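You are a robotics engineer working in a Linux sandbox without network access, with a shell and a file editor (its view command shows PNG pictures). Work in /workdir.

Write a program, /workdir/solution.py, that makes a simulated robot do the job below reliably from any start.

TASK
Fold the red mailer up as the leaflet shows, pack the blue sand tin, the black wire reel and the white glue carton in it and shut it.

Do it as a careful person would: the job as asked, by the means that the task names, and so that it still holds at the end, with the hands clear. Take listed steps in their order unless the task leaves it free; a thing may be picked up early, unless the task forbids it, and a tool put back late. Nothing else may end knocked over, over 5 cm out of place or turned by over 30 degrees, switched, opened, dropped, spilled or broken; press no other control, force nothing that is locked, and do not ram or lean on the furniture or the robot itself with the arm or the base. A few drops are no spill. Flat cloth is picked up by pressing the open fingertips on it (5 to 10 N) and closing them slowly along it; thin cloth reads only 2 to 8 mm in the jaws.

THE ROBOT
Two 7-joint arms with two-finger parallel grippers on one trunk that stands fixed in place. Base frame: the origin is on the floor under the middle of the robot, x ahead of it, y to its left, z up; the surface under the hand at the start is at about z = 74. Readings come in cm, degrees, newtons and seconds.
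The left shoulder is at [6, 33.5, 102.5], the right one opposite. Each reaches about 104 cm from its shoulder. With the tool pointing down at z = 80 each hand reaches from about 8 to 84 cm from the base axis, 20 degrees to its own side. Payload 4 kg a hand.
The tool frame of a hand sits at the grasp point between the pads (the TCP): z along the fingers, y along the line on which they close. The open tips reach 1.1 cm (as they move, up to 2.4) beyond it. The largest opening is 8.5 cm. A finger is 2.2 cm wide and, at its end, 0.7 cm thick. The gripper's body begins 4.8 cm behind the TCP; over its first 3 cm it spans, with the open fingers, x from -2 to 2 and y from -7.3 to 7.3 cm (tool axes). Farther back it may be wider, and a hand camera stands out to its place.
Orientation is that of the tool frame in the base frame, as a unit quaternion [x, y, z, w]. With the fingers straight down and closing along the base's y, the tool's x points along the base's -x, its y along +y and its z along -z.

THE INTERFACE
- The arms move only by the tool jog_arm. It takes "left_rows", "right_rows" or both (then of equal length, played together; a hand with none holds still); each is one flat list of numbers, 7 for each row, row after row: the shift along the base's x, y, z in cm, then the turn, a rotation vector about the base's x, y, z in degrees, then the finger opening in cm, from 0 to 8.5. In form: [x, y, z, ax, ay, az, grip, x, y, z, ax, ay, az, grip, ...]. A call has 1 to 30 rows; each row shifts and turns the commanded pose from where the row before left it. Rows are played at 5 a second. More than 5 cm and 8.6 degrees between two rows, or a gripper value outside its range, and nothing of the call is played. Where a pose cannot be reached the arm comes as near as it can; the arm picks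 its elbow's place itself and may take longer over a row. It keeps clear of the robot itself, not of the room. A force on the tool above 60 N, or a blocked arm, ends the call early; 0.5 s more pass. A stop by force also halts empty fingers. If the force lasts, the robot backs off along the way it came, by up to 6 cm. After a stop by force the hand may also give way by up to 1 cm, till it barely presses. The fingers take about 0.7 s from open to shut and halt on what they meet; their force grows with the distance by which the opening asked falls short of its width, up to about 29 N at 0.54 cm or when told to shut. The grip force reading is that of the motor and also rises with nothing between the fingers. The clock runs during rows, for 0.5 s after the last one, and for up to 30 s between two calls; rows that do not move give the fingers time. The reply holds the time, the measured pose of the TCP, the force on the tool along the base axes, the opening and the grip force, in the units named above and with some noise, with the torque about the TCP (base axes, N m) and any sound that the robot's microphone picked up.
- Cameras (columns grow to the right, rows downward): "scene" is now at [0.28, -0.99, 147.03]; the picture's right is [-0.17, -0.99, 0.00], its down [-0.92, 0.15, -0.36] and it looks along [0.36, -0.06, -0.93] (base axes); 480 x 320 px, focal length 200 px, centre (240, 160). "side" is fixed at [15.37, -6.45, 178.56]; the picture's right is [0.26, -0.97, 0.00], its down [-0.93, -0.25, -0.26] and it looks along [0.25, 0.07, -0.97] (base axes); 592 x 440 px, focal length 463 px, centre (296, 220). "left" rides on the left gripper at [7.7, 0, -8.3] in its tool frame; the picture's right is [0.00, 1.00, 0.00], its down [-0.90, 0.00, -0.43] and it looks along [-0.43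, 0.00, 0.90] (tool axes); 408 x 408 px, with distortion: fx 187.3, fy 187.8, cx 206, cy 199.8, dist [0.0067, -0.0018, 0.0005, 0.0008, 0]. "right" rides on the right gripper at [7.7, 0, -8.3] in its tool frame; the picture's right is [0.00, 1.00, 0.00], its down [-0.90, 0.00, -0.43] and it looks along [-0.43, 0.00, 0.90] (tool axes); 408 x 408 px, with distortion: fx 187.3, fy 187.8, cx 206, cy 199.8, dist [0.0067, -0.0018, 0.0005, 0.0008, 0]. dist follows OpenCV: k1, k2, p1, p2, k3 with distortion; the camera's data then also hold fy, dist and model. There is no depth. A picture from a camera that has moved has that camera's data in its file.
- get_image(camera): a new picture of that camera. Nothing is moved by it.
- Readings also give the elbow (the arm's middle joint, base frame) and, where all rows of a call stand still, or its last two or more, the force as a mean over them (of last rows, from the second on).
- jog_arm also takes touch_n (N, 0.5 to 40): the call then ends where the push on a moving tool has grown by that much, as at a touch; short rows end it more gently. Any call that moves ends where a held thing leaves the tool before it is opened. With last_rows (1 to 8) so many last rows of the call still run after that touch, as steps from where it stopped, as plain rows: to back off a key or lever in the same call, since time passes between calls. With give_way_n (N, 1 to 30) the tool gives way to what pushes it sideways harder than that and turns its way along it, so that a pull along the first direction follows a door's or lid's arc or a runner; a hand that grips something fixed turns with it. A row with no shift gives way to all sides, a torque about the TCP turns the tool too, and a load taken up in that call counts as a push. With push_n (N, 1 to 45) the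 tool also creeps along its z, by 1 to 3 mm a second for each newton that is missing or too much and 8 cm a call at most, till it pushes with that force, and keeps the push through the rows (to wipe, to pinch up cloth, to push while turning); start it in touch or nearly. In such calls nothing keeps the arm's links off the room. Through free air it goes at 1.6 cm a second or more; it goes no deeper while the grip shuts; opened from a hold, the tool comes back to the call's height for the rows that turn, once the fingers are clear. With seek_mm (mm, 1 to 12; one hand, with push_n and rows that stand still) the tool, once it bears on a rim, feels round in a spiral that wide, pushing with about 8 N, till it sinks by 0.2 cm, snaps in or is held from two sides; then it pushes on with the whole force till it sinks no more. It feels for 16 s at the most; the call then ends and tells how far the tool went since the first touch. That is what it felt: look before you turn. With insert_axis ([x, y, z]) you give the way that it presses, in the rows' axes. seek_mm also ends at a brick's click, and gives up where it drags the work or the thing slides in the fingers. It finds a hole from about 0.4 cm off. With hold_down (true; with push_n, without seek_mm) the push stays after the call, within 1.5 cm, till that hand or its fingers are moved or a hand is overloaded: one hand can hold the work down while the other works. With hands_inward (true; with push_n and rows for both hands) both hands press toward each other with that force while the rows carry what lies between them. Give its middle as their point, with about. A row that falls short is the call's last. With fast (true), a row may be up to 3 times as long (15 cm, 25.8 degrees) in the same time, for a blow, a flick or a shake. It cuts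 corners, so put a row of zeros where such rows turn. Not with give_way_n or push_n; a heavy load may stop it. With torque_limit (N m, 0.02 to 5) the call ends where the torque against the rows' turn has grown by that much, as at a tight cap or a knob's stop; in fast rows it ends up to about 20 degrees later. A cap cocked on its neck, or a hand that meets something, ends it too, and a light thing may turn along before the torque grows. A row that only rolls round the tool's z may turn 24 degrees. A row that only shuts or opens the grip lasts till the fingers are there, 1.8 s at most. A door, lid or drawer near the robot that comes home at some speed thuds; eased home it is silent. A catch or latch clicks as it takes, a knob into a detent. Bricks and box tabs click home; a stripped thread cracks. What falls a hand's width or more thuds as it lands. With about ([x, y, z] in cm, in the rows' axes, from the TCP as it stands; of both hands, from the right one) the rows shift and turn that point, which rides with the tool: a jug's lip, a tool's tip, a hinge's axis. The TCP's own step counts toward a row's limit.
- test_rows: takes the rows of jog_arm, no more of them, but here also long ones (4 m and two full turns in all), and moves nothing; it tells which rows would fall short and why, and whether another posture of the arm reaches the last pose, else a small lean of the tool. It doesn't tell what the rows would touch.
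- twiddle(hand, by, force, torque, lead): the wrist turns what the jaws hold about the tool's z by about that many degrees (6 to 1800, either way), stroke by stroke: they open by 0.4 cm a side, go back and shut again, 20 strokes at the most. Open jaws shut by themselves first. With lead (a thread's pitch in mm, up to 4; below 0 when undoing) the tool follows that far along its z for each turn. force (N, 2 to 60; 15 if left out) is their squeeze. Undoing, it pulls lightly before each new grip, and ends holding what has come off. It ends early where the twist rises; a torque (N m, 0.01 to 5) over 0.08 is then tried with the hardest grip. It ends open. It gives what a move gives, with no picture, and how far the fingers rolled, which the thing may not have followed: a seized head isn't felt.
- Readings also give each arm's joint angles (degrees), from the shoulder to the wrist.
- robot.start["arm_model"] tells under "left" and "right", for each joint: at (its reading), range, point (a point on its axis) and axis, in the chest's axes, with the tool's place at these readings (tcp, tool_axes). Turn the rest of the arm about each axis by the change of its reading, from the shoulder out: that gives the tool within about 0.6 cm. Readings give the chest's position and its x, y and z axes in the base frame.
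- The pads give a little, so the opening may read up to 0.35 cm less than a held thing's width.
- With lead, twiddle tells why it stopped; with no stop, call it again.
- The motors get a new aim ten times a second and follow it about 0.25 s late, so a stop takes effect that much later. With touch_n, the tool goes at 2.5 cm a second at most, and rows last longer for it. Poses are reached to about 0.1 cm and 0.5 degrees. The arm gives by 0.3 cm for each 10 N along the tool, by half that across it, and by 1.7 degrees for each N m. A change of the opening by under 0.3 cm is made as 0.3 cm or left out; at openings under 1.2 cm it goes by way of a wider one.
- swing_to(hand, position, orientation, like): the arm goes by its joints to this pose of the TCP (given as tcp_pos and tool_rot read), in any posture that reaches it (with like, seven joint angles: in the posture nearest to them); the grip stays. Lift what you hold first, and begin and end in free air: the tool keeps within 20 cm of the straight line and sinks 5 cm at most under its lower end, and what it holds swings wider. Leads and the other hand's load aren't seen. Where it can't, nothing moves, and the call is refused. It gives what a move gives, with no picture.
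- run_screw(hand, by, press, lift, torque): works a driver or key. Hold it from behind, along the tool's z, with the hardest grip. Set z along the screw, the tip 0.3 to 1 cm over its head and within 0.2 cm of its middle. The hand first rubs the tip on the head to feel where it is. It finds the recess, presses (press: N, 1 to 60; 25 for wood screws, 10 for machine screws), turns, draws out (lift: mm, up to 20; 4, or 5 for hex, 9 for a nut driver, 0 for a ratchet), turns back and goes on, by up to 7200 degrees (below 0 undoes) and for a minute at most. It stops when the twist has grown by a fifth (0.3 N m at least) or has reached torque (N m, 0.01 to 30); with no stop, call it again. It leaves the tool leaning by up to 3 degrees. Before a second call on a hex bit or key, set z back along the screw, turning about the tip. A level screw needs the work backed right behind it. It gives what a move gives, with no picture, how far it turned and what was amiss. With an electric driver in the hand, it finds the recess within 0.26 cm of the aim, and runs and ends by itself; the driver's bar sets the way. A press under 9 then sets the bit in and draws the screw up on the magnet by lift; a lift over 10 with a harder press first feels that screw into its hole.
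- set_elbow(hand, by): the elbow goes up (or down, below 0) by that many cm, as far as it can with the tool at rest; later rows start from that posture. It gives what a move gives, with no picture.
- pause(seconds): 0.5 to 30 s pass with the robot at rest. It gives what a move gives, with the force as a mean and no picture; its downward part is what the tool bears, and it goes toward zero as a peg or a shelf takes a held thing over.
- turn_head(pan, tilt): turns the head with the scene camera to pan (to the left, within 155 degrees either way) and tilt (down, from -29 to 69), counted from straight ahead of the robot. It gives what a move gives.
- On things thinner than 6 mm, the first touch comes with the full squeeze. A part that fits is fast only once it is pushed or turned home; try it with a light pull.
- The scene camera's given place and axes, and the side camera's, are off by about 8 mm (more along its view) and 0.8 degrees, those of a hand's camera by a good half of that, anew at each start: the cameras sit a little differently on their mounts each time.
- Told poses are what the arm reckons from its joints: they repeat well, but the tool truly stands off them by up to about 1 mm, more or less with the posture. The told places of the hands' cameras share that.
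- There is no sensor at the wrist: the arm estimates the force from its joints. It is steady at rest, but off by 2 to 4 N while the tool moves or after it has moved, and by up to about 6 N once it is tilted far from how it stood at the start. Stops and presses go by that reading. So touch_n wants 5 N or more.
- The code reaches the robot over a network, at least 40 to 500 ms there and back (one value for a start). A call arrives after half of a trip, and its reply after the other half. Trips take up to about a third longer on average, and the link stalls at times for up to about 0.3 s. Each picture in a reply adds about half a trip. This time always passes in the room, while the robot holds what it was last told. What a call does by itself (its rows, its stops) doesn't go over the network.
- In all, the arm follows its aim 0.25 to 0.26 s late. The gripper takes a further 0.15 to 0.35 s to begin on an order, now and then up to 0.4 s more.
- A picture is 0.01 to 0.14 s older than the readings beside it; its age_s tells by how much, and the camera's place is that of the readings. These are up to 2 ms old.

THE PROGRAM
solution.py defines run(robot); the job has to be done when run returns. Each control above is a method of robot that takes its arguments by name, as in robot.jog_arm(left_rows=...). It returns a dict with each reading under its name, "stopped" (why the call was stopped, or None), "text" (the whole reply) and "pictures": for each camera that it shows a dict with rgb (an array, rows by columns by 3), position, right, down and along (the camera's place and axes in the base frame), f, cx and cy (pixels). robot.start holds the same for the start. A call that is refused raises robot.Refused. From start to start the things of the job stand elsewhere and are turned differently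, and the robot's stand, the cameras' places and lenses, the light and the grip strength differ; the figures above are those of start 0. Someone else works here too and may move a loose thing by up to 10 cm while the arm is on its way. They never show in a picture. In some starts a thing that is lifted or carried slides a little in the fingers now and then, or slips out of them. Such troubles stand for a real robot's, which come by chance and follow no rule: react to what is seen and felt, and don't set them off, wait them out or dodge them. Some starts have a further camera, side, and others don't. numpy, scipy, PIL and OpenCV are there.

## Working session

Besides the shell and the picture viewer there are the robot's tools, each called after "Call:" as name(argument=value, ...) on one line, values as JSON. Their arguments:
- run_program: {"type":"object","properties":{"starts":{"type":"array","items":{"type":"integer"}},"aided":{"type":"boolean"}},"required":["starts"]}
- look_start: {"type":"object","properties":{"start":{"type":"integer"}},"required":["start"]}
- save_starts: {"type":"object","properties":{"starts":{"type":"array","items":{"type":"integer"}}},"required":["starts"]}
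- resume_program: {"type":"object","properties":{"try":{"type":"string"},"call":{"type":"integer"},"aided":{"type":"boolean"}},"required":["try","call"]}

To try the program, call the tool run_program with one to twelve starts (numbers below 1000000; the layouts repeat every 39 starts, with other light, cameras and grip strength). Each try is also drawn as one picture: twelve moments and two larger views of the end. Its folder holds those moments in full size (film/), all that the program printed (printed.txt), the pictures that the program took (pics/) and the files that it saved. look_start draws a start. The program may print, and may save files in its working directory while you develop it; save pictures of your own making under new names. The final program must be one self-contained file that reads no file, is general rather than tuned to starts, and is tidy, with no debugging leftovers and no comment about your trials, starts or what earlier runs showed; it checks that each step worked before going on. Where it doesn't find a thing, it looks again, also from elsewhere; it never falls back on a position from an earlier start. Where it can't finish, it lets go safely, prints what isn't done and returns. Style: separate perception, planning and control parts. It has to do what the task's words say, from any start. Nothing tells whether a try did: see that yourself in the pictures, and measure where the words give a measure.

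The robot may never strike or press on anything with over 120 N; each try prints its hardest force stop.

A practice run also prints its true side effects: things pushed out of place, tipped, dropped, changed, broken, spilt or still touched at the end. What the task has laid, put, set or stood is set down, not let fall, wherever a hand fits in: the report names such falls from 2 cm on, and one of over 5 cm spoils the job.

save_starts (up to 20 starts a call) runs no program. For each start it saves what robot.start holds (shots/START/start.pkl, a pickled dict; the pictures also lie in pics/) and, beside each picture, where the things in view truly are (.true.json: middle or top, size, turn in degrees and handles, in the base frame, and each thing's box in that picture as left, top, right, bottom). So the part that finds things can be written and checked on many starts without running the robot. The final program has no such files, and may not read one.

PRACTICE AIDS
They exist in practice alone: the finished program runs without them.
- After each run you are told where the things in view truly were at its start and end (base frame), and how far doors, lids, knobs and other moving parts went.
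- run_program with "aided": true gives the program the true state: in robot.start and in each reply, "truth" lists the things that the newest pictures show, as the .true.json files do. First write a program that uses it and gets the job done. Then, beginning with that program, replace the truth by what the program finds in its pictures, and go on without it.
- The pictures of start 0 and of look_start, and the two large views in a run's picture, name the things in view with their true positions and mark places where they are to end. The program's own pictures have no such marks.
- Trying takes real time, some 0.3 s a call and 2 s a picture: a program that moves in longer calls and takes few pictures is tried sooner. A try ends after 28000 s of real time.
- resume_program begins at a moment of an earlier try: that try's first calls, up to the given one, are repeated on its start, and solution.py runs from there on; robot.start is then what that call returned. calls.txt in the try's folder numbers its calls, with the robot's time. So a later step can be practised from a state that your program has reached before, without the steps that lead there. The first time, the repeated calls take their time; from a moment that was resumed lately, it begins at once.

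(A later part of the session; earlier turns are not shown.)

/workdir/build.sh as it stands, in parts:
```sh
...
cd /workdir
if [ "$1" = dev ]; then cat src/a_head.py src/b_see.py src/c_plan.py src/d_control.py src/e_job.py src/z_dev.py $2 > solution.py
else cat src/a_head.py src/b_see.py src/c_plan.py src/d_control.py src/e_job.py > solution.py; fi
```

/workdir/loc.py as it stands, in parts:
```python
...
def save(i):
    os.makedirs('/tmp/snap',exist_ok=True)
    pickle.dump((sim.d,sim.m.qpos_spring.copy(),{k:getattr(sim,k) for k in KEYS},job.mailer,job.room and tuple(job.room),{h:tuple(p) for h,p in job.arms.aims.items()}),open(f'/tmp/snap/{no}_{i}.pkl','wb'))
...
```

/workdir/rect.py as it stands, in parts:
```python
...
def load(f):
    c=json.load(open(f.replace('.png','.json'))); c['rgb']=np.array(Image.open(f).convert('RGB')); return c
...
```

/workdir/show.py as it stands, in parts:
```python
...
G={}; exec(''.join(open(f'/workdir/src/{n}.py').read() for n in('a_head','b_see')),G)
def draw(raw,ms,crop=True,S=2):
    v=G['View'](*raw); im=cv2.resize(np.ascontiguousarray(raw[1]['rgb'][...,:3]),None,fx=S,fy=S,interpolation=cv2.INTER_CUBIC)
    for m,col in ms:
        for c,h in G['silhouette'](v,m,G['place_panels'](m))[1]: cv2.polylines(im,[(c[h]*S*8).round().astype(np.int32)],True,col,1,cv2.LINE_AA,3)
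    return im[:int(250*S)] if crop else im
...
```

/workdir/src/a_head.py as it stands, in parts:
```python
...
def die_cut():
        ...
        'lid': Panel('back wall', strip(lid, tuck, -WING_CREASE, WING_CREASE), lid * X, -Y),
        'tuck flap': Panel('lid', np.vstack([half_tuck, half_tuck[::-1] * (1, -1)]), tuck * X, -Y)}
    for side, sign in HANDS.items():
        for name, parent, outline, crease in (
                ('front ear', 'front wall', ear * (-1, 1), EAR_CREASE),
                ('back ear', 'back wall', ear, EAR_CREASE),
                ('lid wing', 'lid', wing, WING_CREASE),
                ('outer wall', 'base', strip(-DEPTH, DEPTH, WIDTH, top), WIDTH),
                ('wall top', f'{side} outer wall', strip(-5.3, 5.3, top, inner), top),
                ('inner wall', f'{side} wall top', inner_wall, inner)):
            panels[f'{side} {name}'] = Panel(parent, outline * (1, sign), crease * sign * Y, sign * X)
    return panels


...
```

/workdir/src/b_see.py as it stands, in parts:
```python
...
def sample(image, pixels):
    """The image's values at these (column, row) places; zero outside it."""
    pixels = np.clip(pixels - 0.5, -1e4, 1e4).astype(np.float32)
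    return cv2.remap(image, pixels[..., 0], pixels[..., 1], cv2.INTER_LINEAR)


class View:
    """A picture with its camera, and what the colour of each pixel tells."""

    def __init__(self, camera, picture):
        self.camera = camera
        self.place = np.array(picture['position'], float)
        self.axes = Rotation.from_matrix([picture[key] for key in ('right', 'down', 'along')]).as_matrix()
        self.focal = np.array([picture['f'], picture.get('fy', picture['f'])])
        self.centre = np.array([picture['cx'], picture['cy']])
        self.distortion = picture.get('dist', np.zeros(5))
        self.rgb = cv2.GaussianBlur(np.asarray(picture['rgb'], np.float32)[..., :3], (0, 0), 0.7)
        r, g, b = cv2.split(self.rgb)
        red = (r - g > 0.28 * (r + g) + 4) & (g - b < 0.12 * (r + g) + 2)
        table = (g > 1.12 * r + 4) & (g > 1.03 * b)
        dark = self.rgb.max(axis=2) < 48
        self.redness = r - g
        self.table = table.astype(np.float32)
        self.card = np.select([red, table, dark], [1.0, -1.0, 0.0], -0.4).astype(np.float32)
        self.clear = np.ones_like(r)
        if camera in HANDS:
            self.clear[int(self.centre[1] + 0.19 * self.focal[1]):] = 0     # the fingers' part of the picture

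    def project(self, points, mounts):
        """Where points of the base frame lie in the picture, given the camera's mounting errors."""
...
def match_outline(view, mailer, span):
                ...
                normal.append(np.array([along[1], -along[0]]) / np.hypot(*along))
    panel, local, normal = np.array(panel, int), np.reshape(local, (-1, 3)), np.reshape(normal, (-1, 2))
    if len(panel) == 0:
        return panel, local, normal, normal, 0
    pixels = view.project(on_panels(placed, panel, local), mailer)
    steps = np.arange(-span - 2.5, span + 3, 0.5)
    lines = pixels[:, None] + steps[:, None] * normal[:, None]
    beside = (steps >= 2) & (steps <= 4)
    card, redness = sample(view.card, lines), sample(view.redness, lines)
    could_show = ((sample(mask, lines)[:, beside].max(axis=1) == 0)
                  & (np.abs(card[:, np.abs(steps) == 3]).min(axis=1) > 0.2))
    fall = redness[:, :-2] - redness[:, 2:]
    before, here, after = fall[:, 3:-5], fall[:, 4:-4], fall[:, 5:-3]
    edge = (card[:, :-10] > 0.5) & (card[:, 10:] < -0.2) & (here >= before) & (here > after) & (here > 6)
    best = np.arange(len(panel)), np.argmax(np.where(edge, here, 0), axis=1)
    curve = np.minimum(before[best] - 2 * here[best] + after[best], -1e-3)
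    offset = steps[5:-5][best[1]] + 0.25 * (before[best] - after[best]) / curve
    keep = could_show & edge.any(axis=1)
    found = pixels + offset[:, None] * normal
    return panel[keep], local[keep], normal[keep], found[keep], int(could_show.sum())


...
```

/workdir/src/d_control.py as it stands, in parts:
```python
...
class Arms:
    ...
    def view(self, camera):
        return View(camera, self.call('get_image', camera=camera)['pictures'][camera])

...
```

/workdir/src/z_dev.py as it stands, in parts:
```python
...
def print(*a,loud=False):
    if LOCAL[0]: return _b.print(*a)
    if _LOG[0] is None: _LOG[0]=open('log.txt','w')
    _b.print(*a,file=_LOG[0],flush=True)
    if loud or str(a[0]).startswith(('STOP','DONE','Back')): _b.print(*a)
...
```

```bash
cd /workdir; grep -v '^    [0-9]' runs/026_start34/log.txt | cut -c1-200
```

```text
[0] find the mailer t=0
   t=10 swing left
   t=21 swing right
 cal q=0.97 [-0.09  0.33  0.14  0.04  0.3   0.37] [-0.07  0.15  0.85 -0.14  0.19  0.18] [-0.03  0.21 -0.12]
 room 49.0 96.0 -14.0 78.0
[1] fold the front wall up t=30
 see2 t=47 (63.3,10.2,-26) q=0.98 err(0.03,0.14,-0.1) fw=1/3
 see2 t=64 (63.6,10.2,-26) q=0.98 err(0.04,0.22,0.1) fw=22/22
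 see2 t=94 (63.6,10.3,-26) q=0.93 err(0.00,0.20,0.5) fw=99/96 lfe=-45/-45 rfe=-44/-45
[2] fold the back wall up t=94
 see2 t=114 (55.6,12.1,0) q=0.97 err(0.01,0.15,0.0) fw=93/90
 see2 t=142 (55.6,12.1,0) q=0.93 err(0.02,0.17,0.3) b=-0/-0 fw=89/85 bw=29/29
   elbow left t=150 [ 36  49 127] [-28  55  -9  72 -41  69 129]
 see2 t=168 (55.5,12.2,1) q=0.93 err(-0.00,0.25,0.3) b=-0/-0 bw=49/48
   t=203 STOP stopped in row 3 (right hand): the held thing left the tool; the comma
 see2 t=207 (55.5,12.1,1) q=0.89 err(0.02,0.14,0.4) fw=69/67 bw=100/99 lbe=-44/-44 rbe=-44/-44
[3] fold the ears in with the right hand t=207
   elbow right t=212 [ 27 -37 139] [ -9  30 -23  79 -25  68  -2]
 see2 t=234 (55.7,12.3,180) q=0.96 err(0.01,0.16,0.3) fw=88/86
 see1 t=243 (55.7,12.2,181) q=0.86 err(-0.11,0.10,0.3) 
 see2 t=288 (55.9,12.5,181) q=0.95 err(0.01,0.22,-0.2) bw=89/87 lfe=86/85 lbe=86/83
[4] fold the ears in with the left hand t=288
 see1 t=297 (55.8,12.5,180) q=0.84 err(-0.09,0.22,-0.7) 
 see2 t=343 (56.0,12.3,181) q=0.95 err(0.07,0.20,-0.3) bw=90/89 rfe=86/84 rbe=86/87
[5] roll a side wall with the left hand t=343
 see1 t=353 (56.0,12.3,181) q=0.86 err(-0.04,0.26,-0.4) 
   t=399 heard: click, click
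 see2 t=407 (56.1,12.1,181) q=0.76 err(0.06,0.13,-0.1) row=89/90 rwt=90/84 riw=90/95
[6] roll a side wall with the right hand t=407
 see1 t=417 (56.2,12.1,181) q=0.85 err(0.13,0.12,-0.1) 
   elbow right t=420 [ 27 -35 139] [ -3  30 -15  90 -38  61   2]
   elbow right t=422 [ 30 -33 137] [  1  34   1 107 -61  61  22]
   t=466 heard: click, click
 see2 t=474 (55.4,12.5,181) q=0.78 err(-0.73,0.18,-0.2) low=89/90 lwt=90/84 liw=90/95
[7] pack the blue sand tin t=474
  tin c0.15 [51.  14.4 75. ] s=0.00 err[-16.89  46.55   0.05]
 see2 t=491 (55.7,2.3,180) q=0.73 err(-0.02,0.13,-0.7) fw=90/90
  tin c0.2 [ 67.8 -32.3  74. ] s=0.85 err[-0.1  -0.1  -0.95]
  reel c0.2 [ 67.  -24.5  75. ] s=0.63 err[0.1 0.2 0. ]
  carton c0.2 [ 66.  -17.5  75. ] s=0.80 err[0.1 0.1 0. ] -2
  tin c0.1 [ 67.6 -32.3  74. ] s=0.90 err[-0.3  -0.1  -0.95]
 see2 t=530 (55.0,2.3,180) q=0.77 err(-0.70,0.14,-0.8) 
  tin c0.15 [54.   6.2 75. ] s=0.57 err[0.28 0.28 0.75]
[8] pack the black wire reel t=530
  reel c0.15 [50.7 -2.4 75. ] s=0.00 err[-16.19  22.33   0.  ]
  tin c0.2 [ 67.  -16.9  74. ] s=0.15 err[ 13.3  -22.8   -0.25]
  reel c0.2 [ 67.  -24.7  75. ] s=0.60 err[0.1 0.  0. ]
  carton c0.2 [ 66.  -17.5  75. ] s=0.80 err[0.1 0.1 0. ] -2
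  reel c0.1 [ 67.  -24.4  75. ] s=0.81 err[0.1 0.3 0. ]
 see2 t=569 (54.8,2.3,179) q=0.77 err(-0.66,0.16,-0.7) 
  reel c0.15 [52.5 -0.2 74. ] s=0.43 err[-0.05  0.24 -0.3 ]
[9] pack the white glue carton t=569
  carton c0.15 [55.5  0.2 75. ] s=0.00 err[-10.36  17.83   0.  ] 82
  tin c0.2 [ 67.  -17.7  75. ] s=0.15 err[ 13.4  -24.     0.75]
  reel c0.2 [ 48.  -25.5  75. ] s=0.37 err[ -4.5 -25.1   0.7]
  carton c0.2 [ 66.  -17.5  75. ] s=0.80 err[0.1 0.1 0. ] -2
  carton c0.1 [ 65.7 -17.4  75. ] s=0.82 err[-0.2  0.2  0. ] -2
   t=604 STOP stopped in row 9 (right hand): the force on the tool changed by as muc
Backing off: a hand met something
 see2 t=618 (54.9,2.2,179) q=0.78 err(-0.60,0.15,-0.7) 
  carton c0.15 [55.6  0.2 75. ] s=0.00 err[-10.1   18.01   0.  ] 84
  tin c0.2 [ 66.8 -17.9  75. ] s=0.15 err[ 13.2  -24.2    0.75]
  reel c0.2 [ 48.  -25.9  75. ] s=0.38 err[ -4.5 -25.5   0.7]
  carton c0.2 [ 65.8 -17.7  75. ] s=0.79 err[0.1 0.1 0. ] 0
  carton c0.1 [ 65.5 -17.5  75. ] s=0.84 err[-0.2  0.3  0. ] 0
 see2 t=659 (54.8,2.2,180) q=0.78 err(-0.67,0.15,-0.5) 
  carton c0.15 [57.2  3.7 75. ] s=0.54 err[0.38 1.47 0.7 ] 7
[10] fold the tuck flap t=659
 see2 t=677 (55.0,11.9,180) q=0.83 err(-0.67,0.14,-0.0) fw=85/90 lwt=90/84
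 see1 t=686 (54.8,11.9,179) q=0.91 err(-0.27,0.16,-1.2) lwt=90/84
   elbow left t=690 [ 32  42 134] [-19  41  17  86 -50  94 -14]
 see2 t=719 (54.3,11.5,180) q=0.86 err(-0.68,0.12,-0.2) tf=52/56
[11] fold a wing with the left hand t=719
 see1 t=728 (54.1,11.4,179) q=0.85 err(-0.18,0.09,-1.0) lwt=90/84 rwt=90/84
 see2 t=759 (53.8,11.1,180) q=0.83 err(-0.60,0.15,-0.4) lwt=90/84 rlw=92/88 rwt=90/84
[12] fold a wing with the right hand t=759
 see1 t=768 (53.7,11.2,181) q=0.89 err(-0.05,0.17,0.6) lfe=83/90 rwt=90/84
   elbow right t=772 [ 36 -37 132] [ -7  46   2 116 -72  68  -8]
 see2 t=801 (54.0,11.6,181) q=0.82 err(0.00,0.19,0.6) llw=96/90 rwt=90/84
[13] shut the lid t=801
 see2 t=820 (59.7,20.3,271) q=0.84 err(0.12,0.10,-0.2) fw=89/89 llw=96/90 rwt=90/84
   elbow left t=829 [ 33  22 133] [ 24  44  -5  54  25  95 -29]
 see2 t=858 (59.7,20.3,271) q=0.97 err(0.09,0.12,-0.2) lid=90/91 tf=86/88 llw=89/90 rfe=83/90 rlw=89/89 rwt=90/84
DONE t=858
```

```bash
cd /workdir; cat kin.py; cat show.py; sed -n '/\[9\]/,/\[10\]/p' runs/026_start34/log.txt | grep -v '^  [a-z]' | cut -c1-160 | head -24
```

```text
"""kin.py [starts..] [v]: kinematics only; every step is taken to work. Prints the worst margins per layout."""
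import sys,pickle,json,os,numpy as np
from scipy.spatial.transform import Rotation as Rot
from sim import truth0
SRC=''.join(open(f'src/{n}.py').read() for n in('a_head','b_see','c_plan','d_control','e_job'))
def seg(a,b,c,d):
    t=np.linspace(0,1,9)[:,None]; P=a+t*(b-a); Q=c+t*(d-c); return np.linalg.norm(P[:,None]-Q[None],axis=2).min()
def one(no,V):
    G={'__name__':'sol'}; exec(SRC,G); s0=pickle.load(open(f'shots/{no}/start.pkl','rb')); D=truth0(no); E=json.load(open('edges.json'))[str(no)]
    BD=json.load(open('boards.json'))[str(no)] if os.path.exists('boards.json') else None
    ya=np.radians(BD[2]); u=np.array([-np.sin(ya),np.cos(ya)]); goods={n:np.r_[np.array(BD[:2])+o*u,75] for n,o in zip(G['GOODS'],(-7.3,.3,7.4))}
    W={}; cur=['']; N={'elbow':0,'rows':0}
    class R:
        Refused=ValueError; start=s0
        def __init__(s): s.M={h:G['ArmModel'](s0,h) for h in G['HANDS']}; s.q={h:np.array(s0[h+'_joint angles']) for h in s.M}; s.g={h:8.5 for h in s.M}; s.c={h:G['Pose'](h,*s.M[h].forward(s.q[h])[:2],0) for h in s.M}; s.P={}
        def reply(s):
            r=dict(stopped=None,text='',t=0)
            for h in s.M: r.update({h+'_tcp_pos':s.c[h].place,h+'_tool_rot':Rot.from_matrix(s.c[h].axes).as_quat(),h+'_gripper_width':s.g[h],h+'_joint angles':s.q[h],h+'_contact_force':[0,0,0]})
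            return r
        def low(s,k,v):
            if v<W.get(k,(1e9,))[0]: W[k]=(v,cur[0])
        def check(s):
            for h in s.M:
                p,T,P,A=s.M[h].forward(s.q[h]); s.P[h]=(P[3],P[5],p); q=s.q[h]; d=np.linalg.norm(s.c[h].place-31*s.c[h].axes[:,2]-G['SHOULDERS'][h]); H=h[0].upper()
                s.low(H+'far',72.5-d-.5); s.low(H+'near',d-26); s.low(H+'q2',(q[1]-5)/2); rg=s.M[h].ranges
                for i in(0,2,4,5,6): s.low(H+f'j{i+1}',min(q[i]-rg[i,0],rg[i,1]-q[i])-4)
                s.low(H+'elbz',P[3][2]-100)
                if abs(q[4])>150 and H+'flip' not in W: W[H+'flip']=(-1,cur[0])
                if h=='right': s.low('Relby',P[3][1]+42)
                s.low(H+'mast',min(seg(P[3],P[5],np.array([-4,0,70.]),np.array([-4,0,150.])),seg(P[5],p,np.array([-4,0,70.]),np.array([-4,0,150.])))-17)
            a,b=s.P.values(); s.low('arms',min(seg(a[0],a[1],b[0],b[1]),seg(a[1],a[1]*.45+a[2]*.55,b[1],b[1]*.45+b[2]*.55),seg(a[0],a[1],b[1],b[1]*.45+b[2]*.55),seg(b[0],b[1],a[1],a[1]*.45+a[2]*.55))-11)
        def jog_arm(s,left_rows=None,right_rows=None,**kw):
            rows={h:np.reshape(r,(-1,7)) for h,r in(('left',left_rows),('right',right_rows)) if r is not None}
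            for i in range(len(next(iter(rows.values())))):
                N['rows']+=1; moved=False
                for h,r in rows.items():
                    s.g[h]=r[i,6]
                    if abs(r[i,:6]).max()<1e-3: continue
                    moved=True; c=s.c[h]=s.c[h]._replace(place=s.c[h].place+r[i,:3],axes=G['turn_about'](r[i,3:6])@s.c[h].axes)
                    if np.linalg.norm(c.place-31*c.axes[:,2]-G['SHOULDERS'][h])<72.3: s.q[h]=s.M[h].solve(s.q[h],c,3)
                if moved: s.check()
            return s.reply()
        def pause(s,seconds): return s.reply()
        def set_elbow(s,hand,by):
            N['elbow']+=1; z0=s.M[hand].forward(s.q[hand])[2][3][2]
            for _ in range(40):
                s.q[hand]=s.M[hand].solve(s.q[hand],s.c[hand],3,np.array([0,0,1.]))
                if s.M[hand].forward(s.q[hand])[2][3][2]>z0+by: break
            if V>1: print('  elbow',hand,cur[0],s.q[hand].round())
            return s.reply()
        def swing_to(s,hand,position,orientation,like):
            s.c[hand]=G['Pose'](hand,np.array(position),Rot.from_quat(orientation).as_matrix(),0); s.q[hand]=s.M[hand].solve(np.array(like),s.c[hand],20); N['swing']=N.get('swing',0)+1; return s.reply()
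    job=G['Job'](R()); m=D['red mailer']; true={'x':m['centre'][0],'y':m['centre'][1],'heading':m['yaw']+90}; packed=set()
    G['Arms'].view=lambda s,c:None; G['search_mailer']=lambda v,m:{**m,**true}; G['calibrate']=lambda v,m:(m,1); G['track_mailer']=lambda v,m,w:(m,1)
    G['find_room']=lambda v,m:G['Room'](E,E+46,BD[1]+5*abs(np.sin(ya))+11*abs(np.cos(ya)),72)
    G['find_item']=lambda v,m,n,xr,yr,c:G['Found'](goods[n],BD[2],float(n not in packed))
    tr=job.transfer; job.transfer=lambda n:(tr(n),packed.add(n)); job.is_packed=lambda n:n in packed; op=G['Arms'].opening; G['Arms'].opening=lambda s,h:op(s,h)+.42*(op(s,h)>4.2)
    play=G['Arms'].play; step=[0]; mi=G['Move'].__init__
    def init(s,*a,**k): mi(s,*a,**k); s.src=sys._getframe(1).f_code.co_name[:9]
    G['Move'].__init__=init
    def p(s,moves):
        for i,mv in enumerate(moves):
            if len(mv.paths)==1 and mv.step==0.3 and mv.wait==0.6: s.clicks+=2
            cur[0]=f"{step[0]}:{mv.src}{i}"; play(s,[mv])
            if V>2 and str(step[0]) in os.environ.get('S','').split(','): print(cur[0],*[job.robot.q[p[0].hand].round().astype(int) for p in mv.paths],[p[0].hand[0] for p in mv.paths])
    G['Arms'].play=p
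    for step[0],(what,f) in enumerate(job.steps()):
        try: f()
        except G['Trouble'] as e: print(no,'STOP',what,e); break
        if step[0]==0: W.clear()
    print(f"{no:2d} ({true['x']:.0f},{true['y']:.0f},{true['heading']:.0f}) E{E:.0f} el{N['elbow']} sw{N['swing']}",*[f'{k}{v:.1f}@{w}' for k,(v,w) in W.items() if v<(4 if V else 0)],flush=True)
if __name__=='__main__':
    A=[int(a) for a in sys.argv[1:] if a.isdigit()] or range(39); V=sys.argv.count('v')
    from multiprocessing import Pool
    with Pool(2) as P: P.starmap(one,[(n,V) for n in A],1)
"""show.py out scale file.pkl... : draws the fitted (green) and true (cyan) model over dumped views"""
import sys,pickle,numpy as np,cv2
from PIL import Image
G={}; exec(''.join(open(f'/workdir/src/{n}.py').read() for n in('a_head','b_see')),G)
def draw(raw,ms,crop=True,S=2):
    v=G['View'](*raw); im=cv2.resize(np.ascontiguousarray(raw[1]['rgb'][...,:3]),None,fx=S,fy=S,interpolation=cv2.INTER_CUBIC)
    for m,col in ms:
        for c,h in G['silhouette'](v,m,G['place_panels'](m))[1]: cv2.polylines(im,[(c[h]*S*8).round().astype(np.int32)],True,col,1,cv2.LINE_AA,3)
    return im[:int(250*S)] if crop else im
if __name__=='__main__':
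    rows=[]
    for f in sys.argv[1:]:
        raws,rest,T,SEEN=pickle.load(open(f,'rb')); ms=[(rest[-1],(0,255,255))] if 'track' in f else []
        ims=[draw(r,ms,S=1.6) for r in raws[:2]]; rows.append(np.hstack(ims+[ims[0]*0]*(2-len(ims))))
    Image.fromarray(np.vstack(rows)).save('/workdir/v/a.png')
[9] pack the white glue carton t=569
    0 t=573 R(-7.8,16.6,29.0)F(0,0,1) box(-0.7,0.2,0.7)
    0 t=575 R(-10.2,25.5,30.8)F(-1,0,1)
    0 t=583 R(-6.3,20.3,13.8)F(0,0,0)
    0 t=585 R(-16.4,19.0,13.7)F(0,0,0)
    0 t=589 R(-11.1,19.6,6.2)F(-1,1,2)
    1 t=591 R(-11.1,19.6,2.7)F(-1,-1,2)
    2 t=594 R(-11.1,19.5,2.1)F(-1,-1,2)g6.56
    3 t=595 R(-11.1,19.4,9.2)F(-2,0,1)g6.56
    0 t=600 R(-2.7,0.0,9.3)F(-1,1,0)g6.56
   t=604 STOP stopped in row 9 (right hand): the force on the tool changed by as muc
    0 t=604 R(-2.8,0.0,4.2)F(0,0,0)g6.56
Backing off: a hand met something
    0 t=615 L(0.0,-17.4,28.7)F(1,-1,5) R(-16.3,19.1,13.7)F(0,0,0)
    0 t=618 L(0.2,-17.2,28.6)F(1,0,5) R(-0.2,17.2,28.5)F(-1,0,0)
 see2 t=618 (54.9,2.2,179) q=0.78 err(-0.60,0.15,-0.7) 
    0 t=621 R(-7.7,16.6,29.2)F(0,1,2)
    0 t=623 R(-10.0,25.6,30.8)F(0,0,2)
    0 t=630 R(-6.1,20.3,13.7)F(0,0,2)
    0 t=632 R(-16.2,19.1,13.7)F(1,1,2)
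    0 t=636 R(-10.7,19.6,6.2)F(0,0,2)
    1 t=638 R(-10.8,19.6,2.7)F(0,0,2)
    2 t=641 R(-10.8,19.6,2.1)F(0,0,2)g6.56
    3 t=642 R(-10.8,19.6,9.2)F(-1,0,0)g6.56
```

```bash
cd /workdir; ls runs/026_start34/*track.pkl | tr '\n' ' ' | sed 's/runs.026_start34.//g'; cat > /tmp/t1.py <<'E'
import sys,pickle,glob,numpy as np
sys.path.insert(0,'/workdir')
from show import G
for f in sorted(glob.glob(sys.argv[1]+'/*track.pkl')):
    raws,rest,T,SEEN=pickle.load(open(f,'rb')); m=rest[-1]; t=T['red mailer']
    print(f[-13:],len(raws),np.round([m['x']-t['centre'][0],m['y']-t['centre'][1]],2))
E
python /tmp/t1.py runs/026_start34 | tail -22 | tr '\n' ';'
```

```text
002_track.pkl 003_track.pkl 004_track.pkl 005_track.pkl 006_track.pkl 007_track.pkl 008_track.pkl 009_track.pkl 010_track.pkl 011_track.pkl 012_track.pkl 013_track.pkl 014_track.pkl 015_track.pkl 016_track.pkl 017_track.pkl 019_track.pkl 024_track.pkl 031_track.pkl 038_track.pkl 044_track.pkl 046_track.pkl 047_track.pkl 048_track.pkl 049_track.pkl 050_track.pkl 051_track.pkl 052_track.pkl 053_track.pkl 054_track.pkl 010_track.pkl 1 [-0.11  0.1 ];011_track.pkl 2 [0.01 0.22];012_track.pkl 1 [-0.09  0.22];013_track.pkl 2 [0.07 0.2 ];014_track.pkl 1 [-0.04  0.26];015_track.pkl 2 [0.06 0.13];016_track.pkl 1 [0.13 0.12];017_track.pkl 2 [-0.73  0.18];019_track.pkl 2 [-0.02  0.13];024_track.pkl 2 [-0.7   0.14];031_track.pkl 2 [-0.66  0.16];038_track.pkl 2 [-0.6   0.15];044_track.pkl 2 [-0.67  0.15];046_track.pkl 2 [-0.67  0.14];047_track.pkl 1 [-0.27  0.16];048_track.pkl 2 [-0.68  0.12];049_track.pkl 1 [-0.18  0.09];050_track.pkl 2 [-0.6   0.15];051_track.pkl 1 [-0.05  0.17];052_track.pkl 2 [0.   0.19];053_track.pkl 2 [0.12 0.1 ];054_track.pkl 2 [0.09 0.12];
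```

```bash
cd /workdir; python show.py runs/026_start34/017_track.pkl runs/026_start34/019_track.pkl runs/026_start34/031_track.pkl
```

```text
(no output)
```

View /workdir/v/a.png

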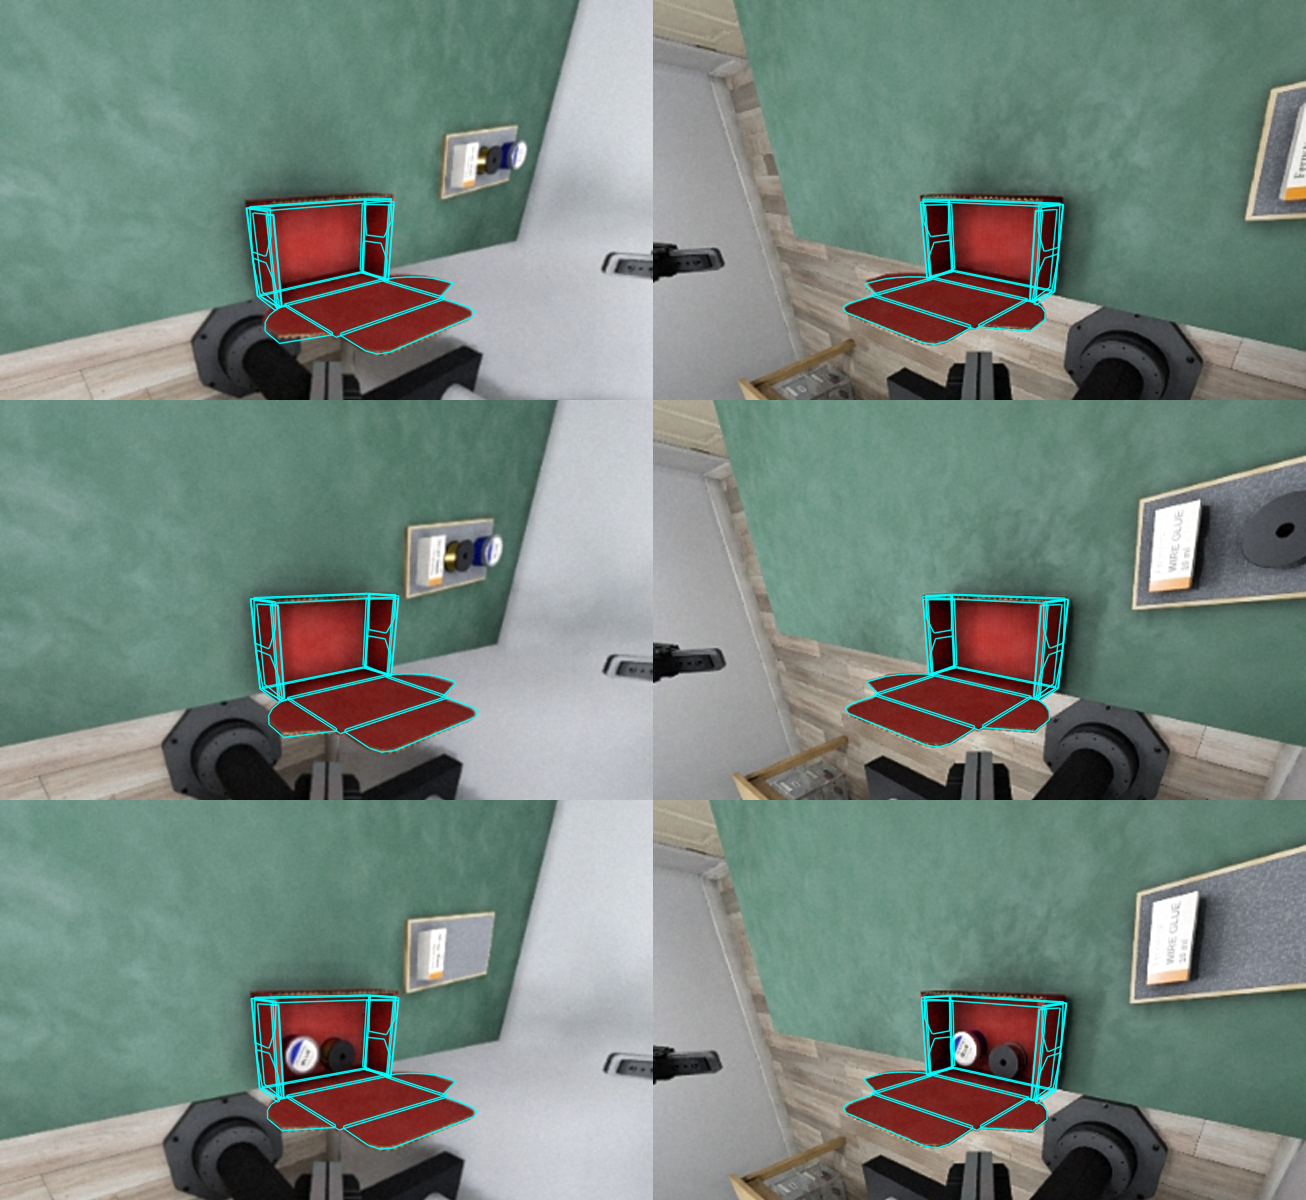

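```bash
cd /workdir; cat > /tmp/t2.py <<'E'
import sys,pickle,glob,numpy as np,cv2
from PIL import Image
sys.path.insert(0,'/workdir')
from show import G
rows=[]
for f in sys.argv[1:]:
    raws,rest,T,SEEN=pickle.load(open(f,'rb')); m=rest[-1]; ims=[]
    for raw in raws[:2]:
        v=G['View'](*raw); c=v.project(np.array([[m['x']+5.6,m['y'],78.]]),m)[0].astype(int)
        sl=np.s_[c[1]-15:c[1]+20,c[0]-55:c[0]+55]
        a=raw[1]['rgb'][sl][...,:3]; k=v.card[sl]; b=np.zeros_like(a); b[k>0.5]=(255,0,0); b[k<-0.9]=(0,160,0); b[(k<-0.2)&(k>-0.9)]=(200,200,200)
        ims.append(cv2.resize(np.vstack([a,b]),None,fx=5,fy=5,interpolation=cv2.INTER_NEAREST))
    rows.append(np.hstack(ims))
Image.fromarray(np.vstack(rows)).save('/workdir/v/a.png')
E
python /tmp/t2.py runs/026_start34/017_track.pkl runs/026_start34/031_track.pkl
```

```text
(no output)
```

View /workdir/v/a.png

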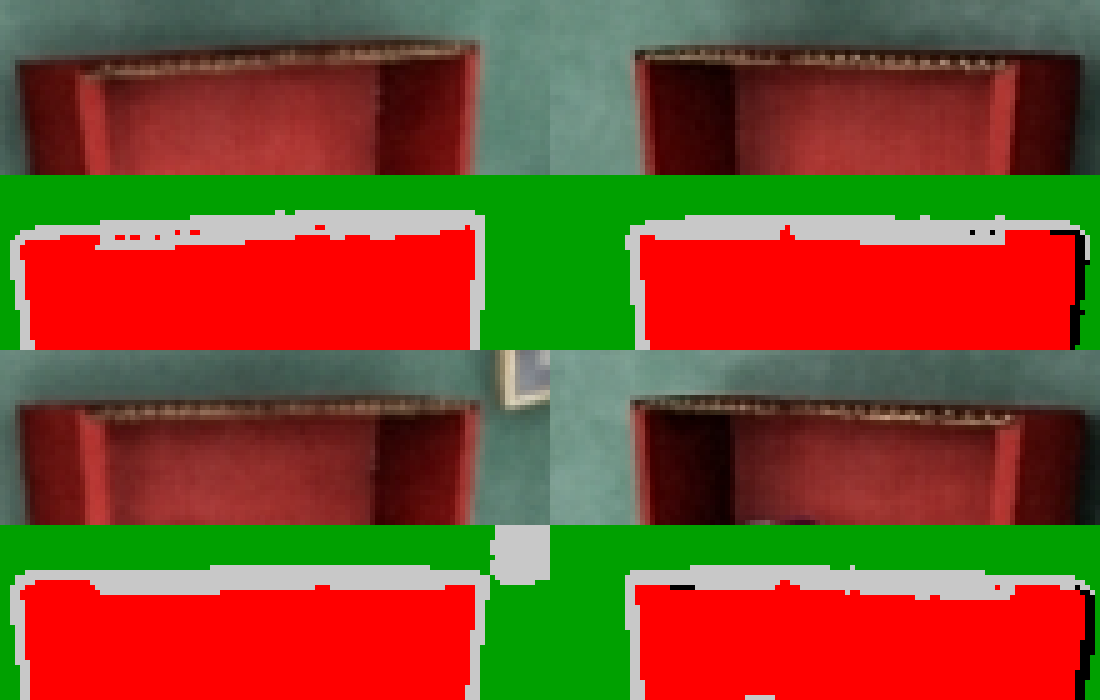

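```bash
cd /workdir; nproc; cat > ev.py <<'E'
"""ev.py [runs..] [v]: re-runs track_mailer on dumped views; error statistics against truth"""
import sys,pickle,glob,os,numpy as np
os.environ['OMP_NUM_THREADS']='1'
G={}; exec(''.join(open(f'/workdir/src/{n}.py').read() for n in('a_head','b_see')),G); G['cv2'].setNumThreads(1)
def ab(n): return ''.join(w[0] for w in n.split()) if n!='lid' else n
def one(f):
    raws,(m0,worked,_),T,SEEN=pickle.load(open(f,'rb'))
    if 'red mailer' not in T: return None
    m0={'base':0,**m0}
    m,q=G['track_mailer']([G['View'](*r) for r in raws],m0,worked); t=T['red mailer']
    e=np.array([m['x']-t['centre'][0],m['y']-t['centre'][1],G['wrapped'](m['heading']-t['yaw']-90)])
    fe={n:(m[n],T[n]['now']) for n in G['FOLDS'] if n in SEEN and 'now' in T[n] and n in worked and 'wall top' not in n and 'inner' not in n}
    return f,len(raws),e,q,fe
if __name__=='__main__':
    R=[a for a in sys.argv[1:] if a!='v'] or ['026']
    F=sorted(f for r in R for f in glob.glob(f'runs/{r}*/*track.pkl'))
    from multiprocessing import Pool
    with Pool(2) as P: O=[o for o in P.map(one,F,4) if o]
    for n in(2,1):
        E=np.array([o[2] for o in O if o[1]==n]); Q=np.array([o[3] for o in O if o[1]==n])
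        print(n,'views',len(E),'rms',E.std(0).round(2),'p95',np.percentile(abs(E),95,axis=0).round(2),'max',abs(E).max(0).round(2),'q min/p5/med',np.percentile(Q,[0,5,50]).round(2))
    A=np.array([abs(a-b) for o in O for a,b in o[4].values()]); print('folds',len(A),'p50/p95/max',np.percentile(A,[50,95,100]).round(1))
    k=0
    for f,n,e,q,fe in O:
        bad={ab(k):f'{a:.0f}/{b:.0f}' for k,(a,b) in fe.items() if abs(a-b)>7}
        if (np.hypot(*e[:2])>0.4 or abs(e[2])>1.6 or q<0.68 or bad) and (k:=k+1)<(99 if 'v' in sys.argv else 12): print(f[5:-10].replace('_start','.'),n,e.round(2),f'{q:.2f}',bad or '')
    print(k,'outliers')
E
time python ev.py 026
```

```text
2
2 views 104 rms [0.28 0.07 0.36] p95 [0.67 0.19 0.67] max [0.73 0.25 0.81] q min/p5/med [0.73 0.77 0.89]
1 views 32 rms [0.21 0.09 0.53] p95 [0.64 0.22 1.02] max [0.68 0.26 1.17] q min/p5/med [0.82 0.84 0.88]
folds 87 p50/p95/max [1.2 4.  6.2]
026.13/016 2 [-0.53  0.   -0.4 ] 0.85 
026.13/018 2 [-0.46 -0.02  0.48] 0.77 
026.13/023 2 [-0.43  0.    0.33] 0.81 
026.13/030 2 [-0.42 -0.04  0.43] 0.79 
026.13/037 2 [-0.46 -0.03  0.29] 0.77 
026.13/039 2 [-0.4   0.03  0.29] 0.81 
026.13/040 1 [-0.68 -0.05 -0.22] 0.82 
026.13/041 2 [-0.47 -0.    0.21] 0.87 
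026.13/042 1 [-0.63 -0.06  0.21] 0.84 
026.22/016 2 [-0.51  0.16 -0.38] 0.81 
026.22/023 2 [-0.65  0.13 -0.06] 0.83 
31 outliers
real	0m21.664s
user	0m41.764s
sys	0m0.413s
```

```bash
cd /workdir; cp src/b_see.py /tmp/b_see_old.py; python - <<'E'
import re
s=open('src/b_see.py').read()
s=s.replace("""        dark = self.rgb.max(axis=2) < 48
        self.redness = r - g
""","""        dark = self.rgb.max(axis=2) < 48
        cut_edge = (r > g) & (g > b) & near(red, 4) & near(table, 4)
        self.redness = np.where(red | cut_edge, np.minimum(r - g, CAP), r - g)
""")
s=s.replace("np.select([red, table, dark], [1.0, -1.0, 0.0], -0.4)","np.select([red | cut_edge, table, dark], [1.0, -1.0, 0.0], -0.4)")
s=s.replace('''class View:''','''def near(mask, reach):
    """The pixels within so many pixels of a mask."""
    return cv2.distanceTransform((~mask).astype(np.uint8), cv2.DIST_L2, 3) <= reach


CAP = float(__import__('os').environ.get('CAP', 999))
class View:''')
open('src/b_see.py','w').write(s)
E
python ev.py 026; python /tmp/t2.py runs/026_start34/017_track.pkl runs/026_start22/023_track.pkl
```

```text
2 views 104 rms [0.13 0.07 0.34] p95 [0.19 0.19 0.6 ] max [0.71 0.25 0.68] q min/p5/med [0.72 0.76 0.86]
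1 views 32 rms [0.18 0.08 0.49] p95 [0.42 0.21 0.97] max [0.65 0.27 1.13] q min/p5/med [0.72 0.78 0.86]
folds 87 p50/p95/max [ 1.3  5.3 84.4]
026.13/040 1 [-0.65 -0.05 -0.15] 0.72 
026.13/044 1 [-0.6   0.19  0.42] 0.79 
026.28/007 2 [-0.71  0.04  0.46] 0.92 
026.34/011 2 [ 0.01  0.22 -0.26] 0.96 {'lfe': '0/85'}
026.34/048 2 [ 0.01  0.12 -0.21] 0.81 {'tf': '34/56'}
026.9/005 2 [-0.62  0.09 -0.32] 0.94 
6 outliers
```

View /workdir/v/a.png

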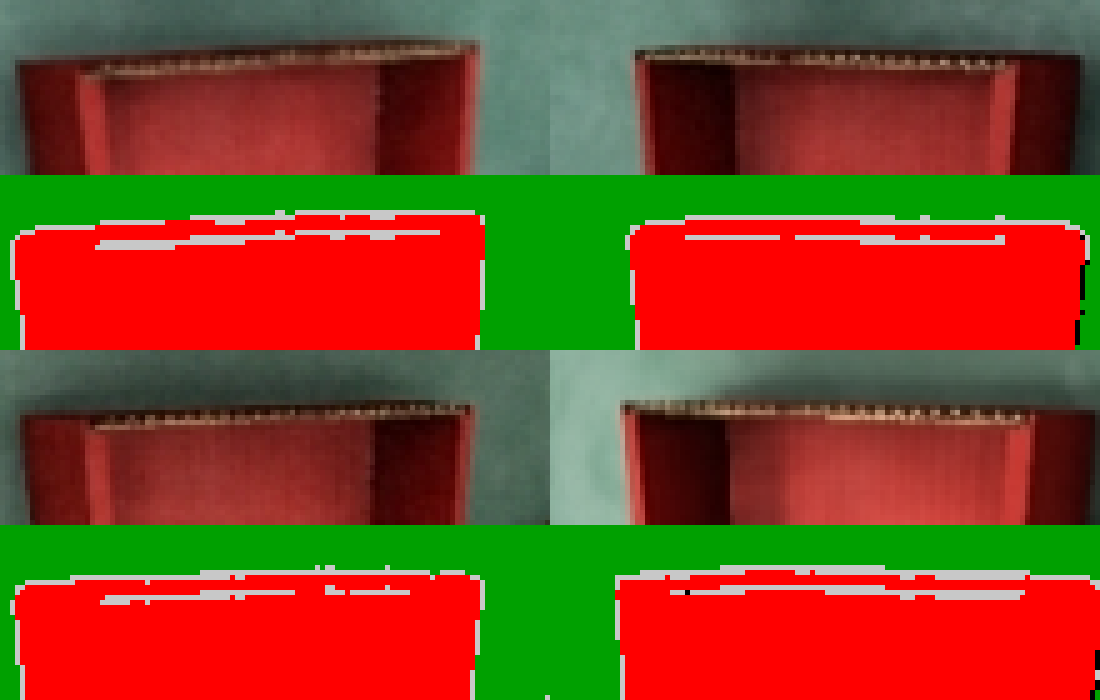

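```bash
cd /workdir; python - <<'E'
s=open('src/b_see.py').read()
s=s.replace("""        cut_edge = (r > g) & (g > b) & near(red, 4) & near(table, 4)
        self.redness = np.where(red | cut_edge, np.minimum(r - g, CAP), r - g)
""","""        cut_edge = (r > g) & near(red, 5) & near(table, 6)
        self.redness = r - g
        self.inside = np.select([red | cut_edge, dark], [1.0, 0.0], -1.0).astype(np.float32)
""")
s=s.replace("np.select([red | cut_edge, table, dark], [1.0, -1.0, 0.0], -0.4)","np.select([red, table, dark], [1.0, -1.0, 0.0], -0.4)")
s=s.replace("card, redness = sample(view.card, lines), sample(view.redness, lines)","card, redness = sample(view.inside, lines), sample(view.redness, lines)")
s=s.replace("(card[:, 10:] < -0.2)","(card[:, 10:] < -0.5)").replace(".min(axis=1) > 0.2))",".min(axis=1) > 0.5))")
s=s.replace("CAP = float(__import__('os').environ.get('CAP', 999))\n","")
open('src/b_see.py','w').write(s)
E
python ev.py 026 024
```

```text
2 views 163 rms [0.13 0.08 0.33] p95 [0.19 0.19 0.56] max [0.82 0.26 0.67] q min/p5/med [0.6  0.79 0.91]
1 views 46 rms [0.1  0.09 0.49] p95 [0.18 0.21 0.97] max [0.24 0.27 1.15] q min/p5/med [0.75 0.78 0.9 ]
folds 136 p50/p95/max [ 1.1  4.5 90.1]
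024.22/007 2 [-0.06  0.09 -0.42] 0.91 {'lbe': '1/-8'}
024.31/005 2 [-0.82  0.02  0.61] 0.60 {'fw': '-12/78'}
026.28/007 2 [-0.71  0.03  0.49] 0.94 
026.9/005 2 [-0.62  0.09 -0.31] 0.96 
4 outliers
```

```bash
cd /workdir; cat > /tmp/t3.py <<'E'
import sys,pickle,numpy as np
sys.path.insert(0,'/workdir')
from show import G,draw
from PIL import Image
rows=[]
for f in sys.argv[1:]:
    raws,(m0,worked,mold),T,SEEN=pickle.load(open(f,'rb')); m0={'base':0,**m0}
    m,q=G['track_mailer']([G['View'](*r) for r in raws],m0,worked); t=T['red mailer']
    print(f,round(q,2),'prior',np.round([m0['x'],m0['y'],m0['heading']],1),'fit',np.round([m['x'],m['y'],m['heading']],1),'old',np.round([mold['x'],mold['y']],1),t['centre'],t['yaw']+90,worked)
    print('  ',{n:(round(m[n]),round(T[n]['now']) if n in T and 'now' in T[n] else None) for n in G['FOLDS'] if abs(m[n])>3})
    ims=[draw(r,[(m,(0,255,255))],S=1.6) for r in raws[:2]]; rows.append(np.hstack(ims+[ims[0]*0]*(2-len(ims))))
Image.fromarray(np.vstack(rows)).save('/workdir/v/a.png')
E
python /tmp/t3.py runs/026_start28/007_track.pkl runs/026_start9/005_track.pkl runs/024_start31/005_track.pkl; for k in 22 13 9 28; do echo == $k; grep -v '^    [0-9]' runs/026_start$k/log.txt | sed -n '/\[1\]/,/\[3\]/p' | grep -v elbow | cut -c1-130; done
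```

```text
runs/026_start28/007_track.pkl 0.94 prior [55.5 13.3  0.1] fit [53.7 13.8  0.5] old [53.7 13.8] [54.4, 13.8, 76.9] 0.0 ['base', 'back wall', 'front wall']
   {'base': (27, None), 'front wall': (86, 82), 'back wall': (27, 28), 'left front ear': (-44, -44), 'right front ear': (-44, -44)}
runs/026_start9/005_track.pkl 0.96 prior [41.1 12.   0.2] fit [39.7 11.5  0.7] old [39.7 11.5] [40.3, 11.4, 76.9] 1.0 ['base', 'back wall', 'front wall']
   {'base': (28, None), 'front wall': (81, 79), 'back wall': (29, 29), 'left front ear': (-44, -45), 'right front ear': (-44, -45)}
runs/024_start31/005_track.pkl 0.6 prior [35.2 12.  -0.1] fit [33.6 11.5 -0.4] old [33.6 11.5] [34.4, 11.5, 77.0] -1.0 ['back wall', 'front wall']
   {'front wall': (-12, 78), 'left front ear': (-43, -44), 'right front ear': (-43, -44)}
== 22
[1] fold the front wall up t=30
 see2 t=49 (32.3,15.5,6) q=0.96 err(-0.18,0.05,-0.4) fw=23/24
 see2 t=81 (32.2,15.5,6) q=0.98 err(-0.18,0.04,-0.3) fw=99/97 lfe=-43/-45 rfe=-44/-45
[2] fold the back wall up t=81
 see2 t=99 (34.7,18.3,-0) q=0.97 err(-0.22,0.06,-0.2) fw=92/89
 see2 t=129 (34.5,18.3,-1) q=0.92 err(-0.18,0.11,-0.6) b=0/0 fw=86/83 bw=31/30
 see2 t=155 (34.5,18.4,-1) q=0.90 err(-0.18,0.06,-0.7) b=-0/-0 bw=49/48
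   t=193 STOP stopped in row 3 (right hand): the held thing left the tool; the comma
 see2 t=197 (34.4,18.4,-0) q=0.89 err(-0.16,0.10,-0.0) fw=84/82 bw=97/99 lbe=-44/-45 rbe=-43/-45
[3] fold the ears in with the right hand t=197
== 13
[1] fold the front wall up t=27
 see2 t=44 (31.8,16.1,-2) q=0.93 err(-0.03,0.01,0.1) fw=24/23
 see2 t=72 (31.6,16.2,-2) q=0.97 err(0.03,0.00,0.2) fw=99/96 lfe=-44/-45 rfe=-45/-45
[2] fold the back wall up t=72
 see2 t=87 (35.4,15.7,-0) q=0.97 err(0.01,0.02,-0.5) fw=92/89
 see2 t=113 (35.4,15.7,-0) q=0.95 err(-0.01,-0.04,-0.1) b=0/0 fw=87/84 bw=31/30
 see2 t=133 (35.4,15.7,0) q=0.92 err(0.07,0.04,0.1) b=1/1 bw=51/49
   t=165 STOP stopped in row 3 (right hand): the held thing left the tool; the comma
 see2 t=170 (35.3,15.8,0) q=0.89 err(0.09,-0.03,-0.5) fw=85/82 bw=99/98 lbe=-40/-41 rbe=-42/-41
[3] fold the ears in with the right hand t=170
== 9
[1] fold the front wall up t=29
 see2 t=50 (35.7,6.4,-11) q=0.95 err(0.10,0.14,-0.0) fw=22/24
 see2 t=85 (35.6,6.5,-11) q=0.96 err(0.06,0.13,0.2) fw=99/97 lfe=-44/-45 rfe=-44/-45
[2] fold the back wall up t=85
 see2 t=108 (41.1,12.0,0) q=0.98 err(0.07,0.11,0.2) fw=92/89
 see2 t=139 (39.7,11.5,1) q=0.99 err(-0.62,0.11,-0.3) b=28/28 fw=81/79 bw=29/29
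 see2 t=166 (39.6,11.6,1) q=0.92 err(0.01,0.14,-0.2) b=-0/-0 bw=50/49
   t=205 STOP stopped in row 2 (right hand): the held thing left the tool; the comma
 see2 t=210 (39.6,11.7,1) q=0.89 err(0.07,0.16,-0.1) fw=85/82 bw=98/99 lbe=-44/-45 rbe=-43/-45
[3] fold the ears in with the right hand t=210
== 28
[1] fold the front wall up t=29
 see2 t=44 (61.9,15.1,-15) q=0.98 err(-0.11,0.04,0.4) fw=-1/1
 see2 t=58 (62.3,15.1,-15) q=0.98 err(-0.05,0.03,0.5) fw=3/5
 see2 t=72 (62.8,15.0,-14) q=0.97 err(-0.02,0.02,0.6) fw=17/22
 see2 t=99 (62.8,15.1,-15) q=0.97 err(-0.05,0.03,0.5) fw=98/96 lfe=-44/-44 rfe=-44/-44
[2] fold the back wall up t=99
 see2 t=116 (55.5,13.3,0) q=0.97 err(-0.04,0.03,0.1) fw=93/89
 see2 t=141 (53.7,13.8,0) q=0.97 err(-0.71,0.03,0.5) b=27/27 fw=87/82 bw=27/28
 see2 t=163 (53.5,13.9,2) q=0.95 err(-0.09,0.04,-0.2) b=-0/-0 bw=49/48
   t=196 STOP stopped in row 3 (right hand): the held thing left the tool; the comma
 see2 t=199 (53.5,14.0,2) q=0.90 err(0.01,-0.01,0.0) fw=70/67 bw=99/99 lbe=-43/-44 rbe=-43/-44
[3] fold the ears in with the right hand t=199
```

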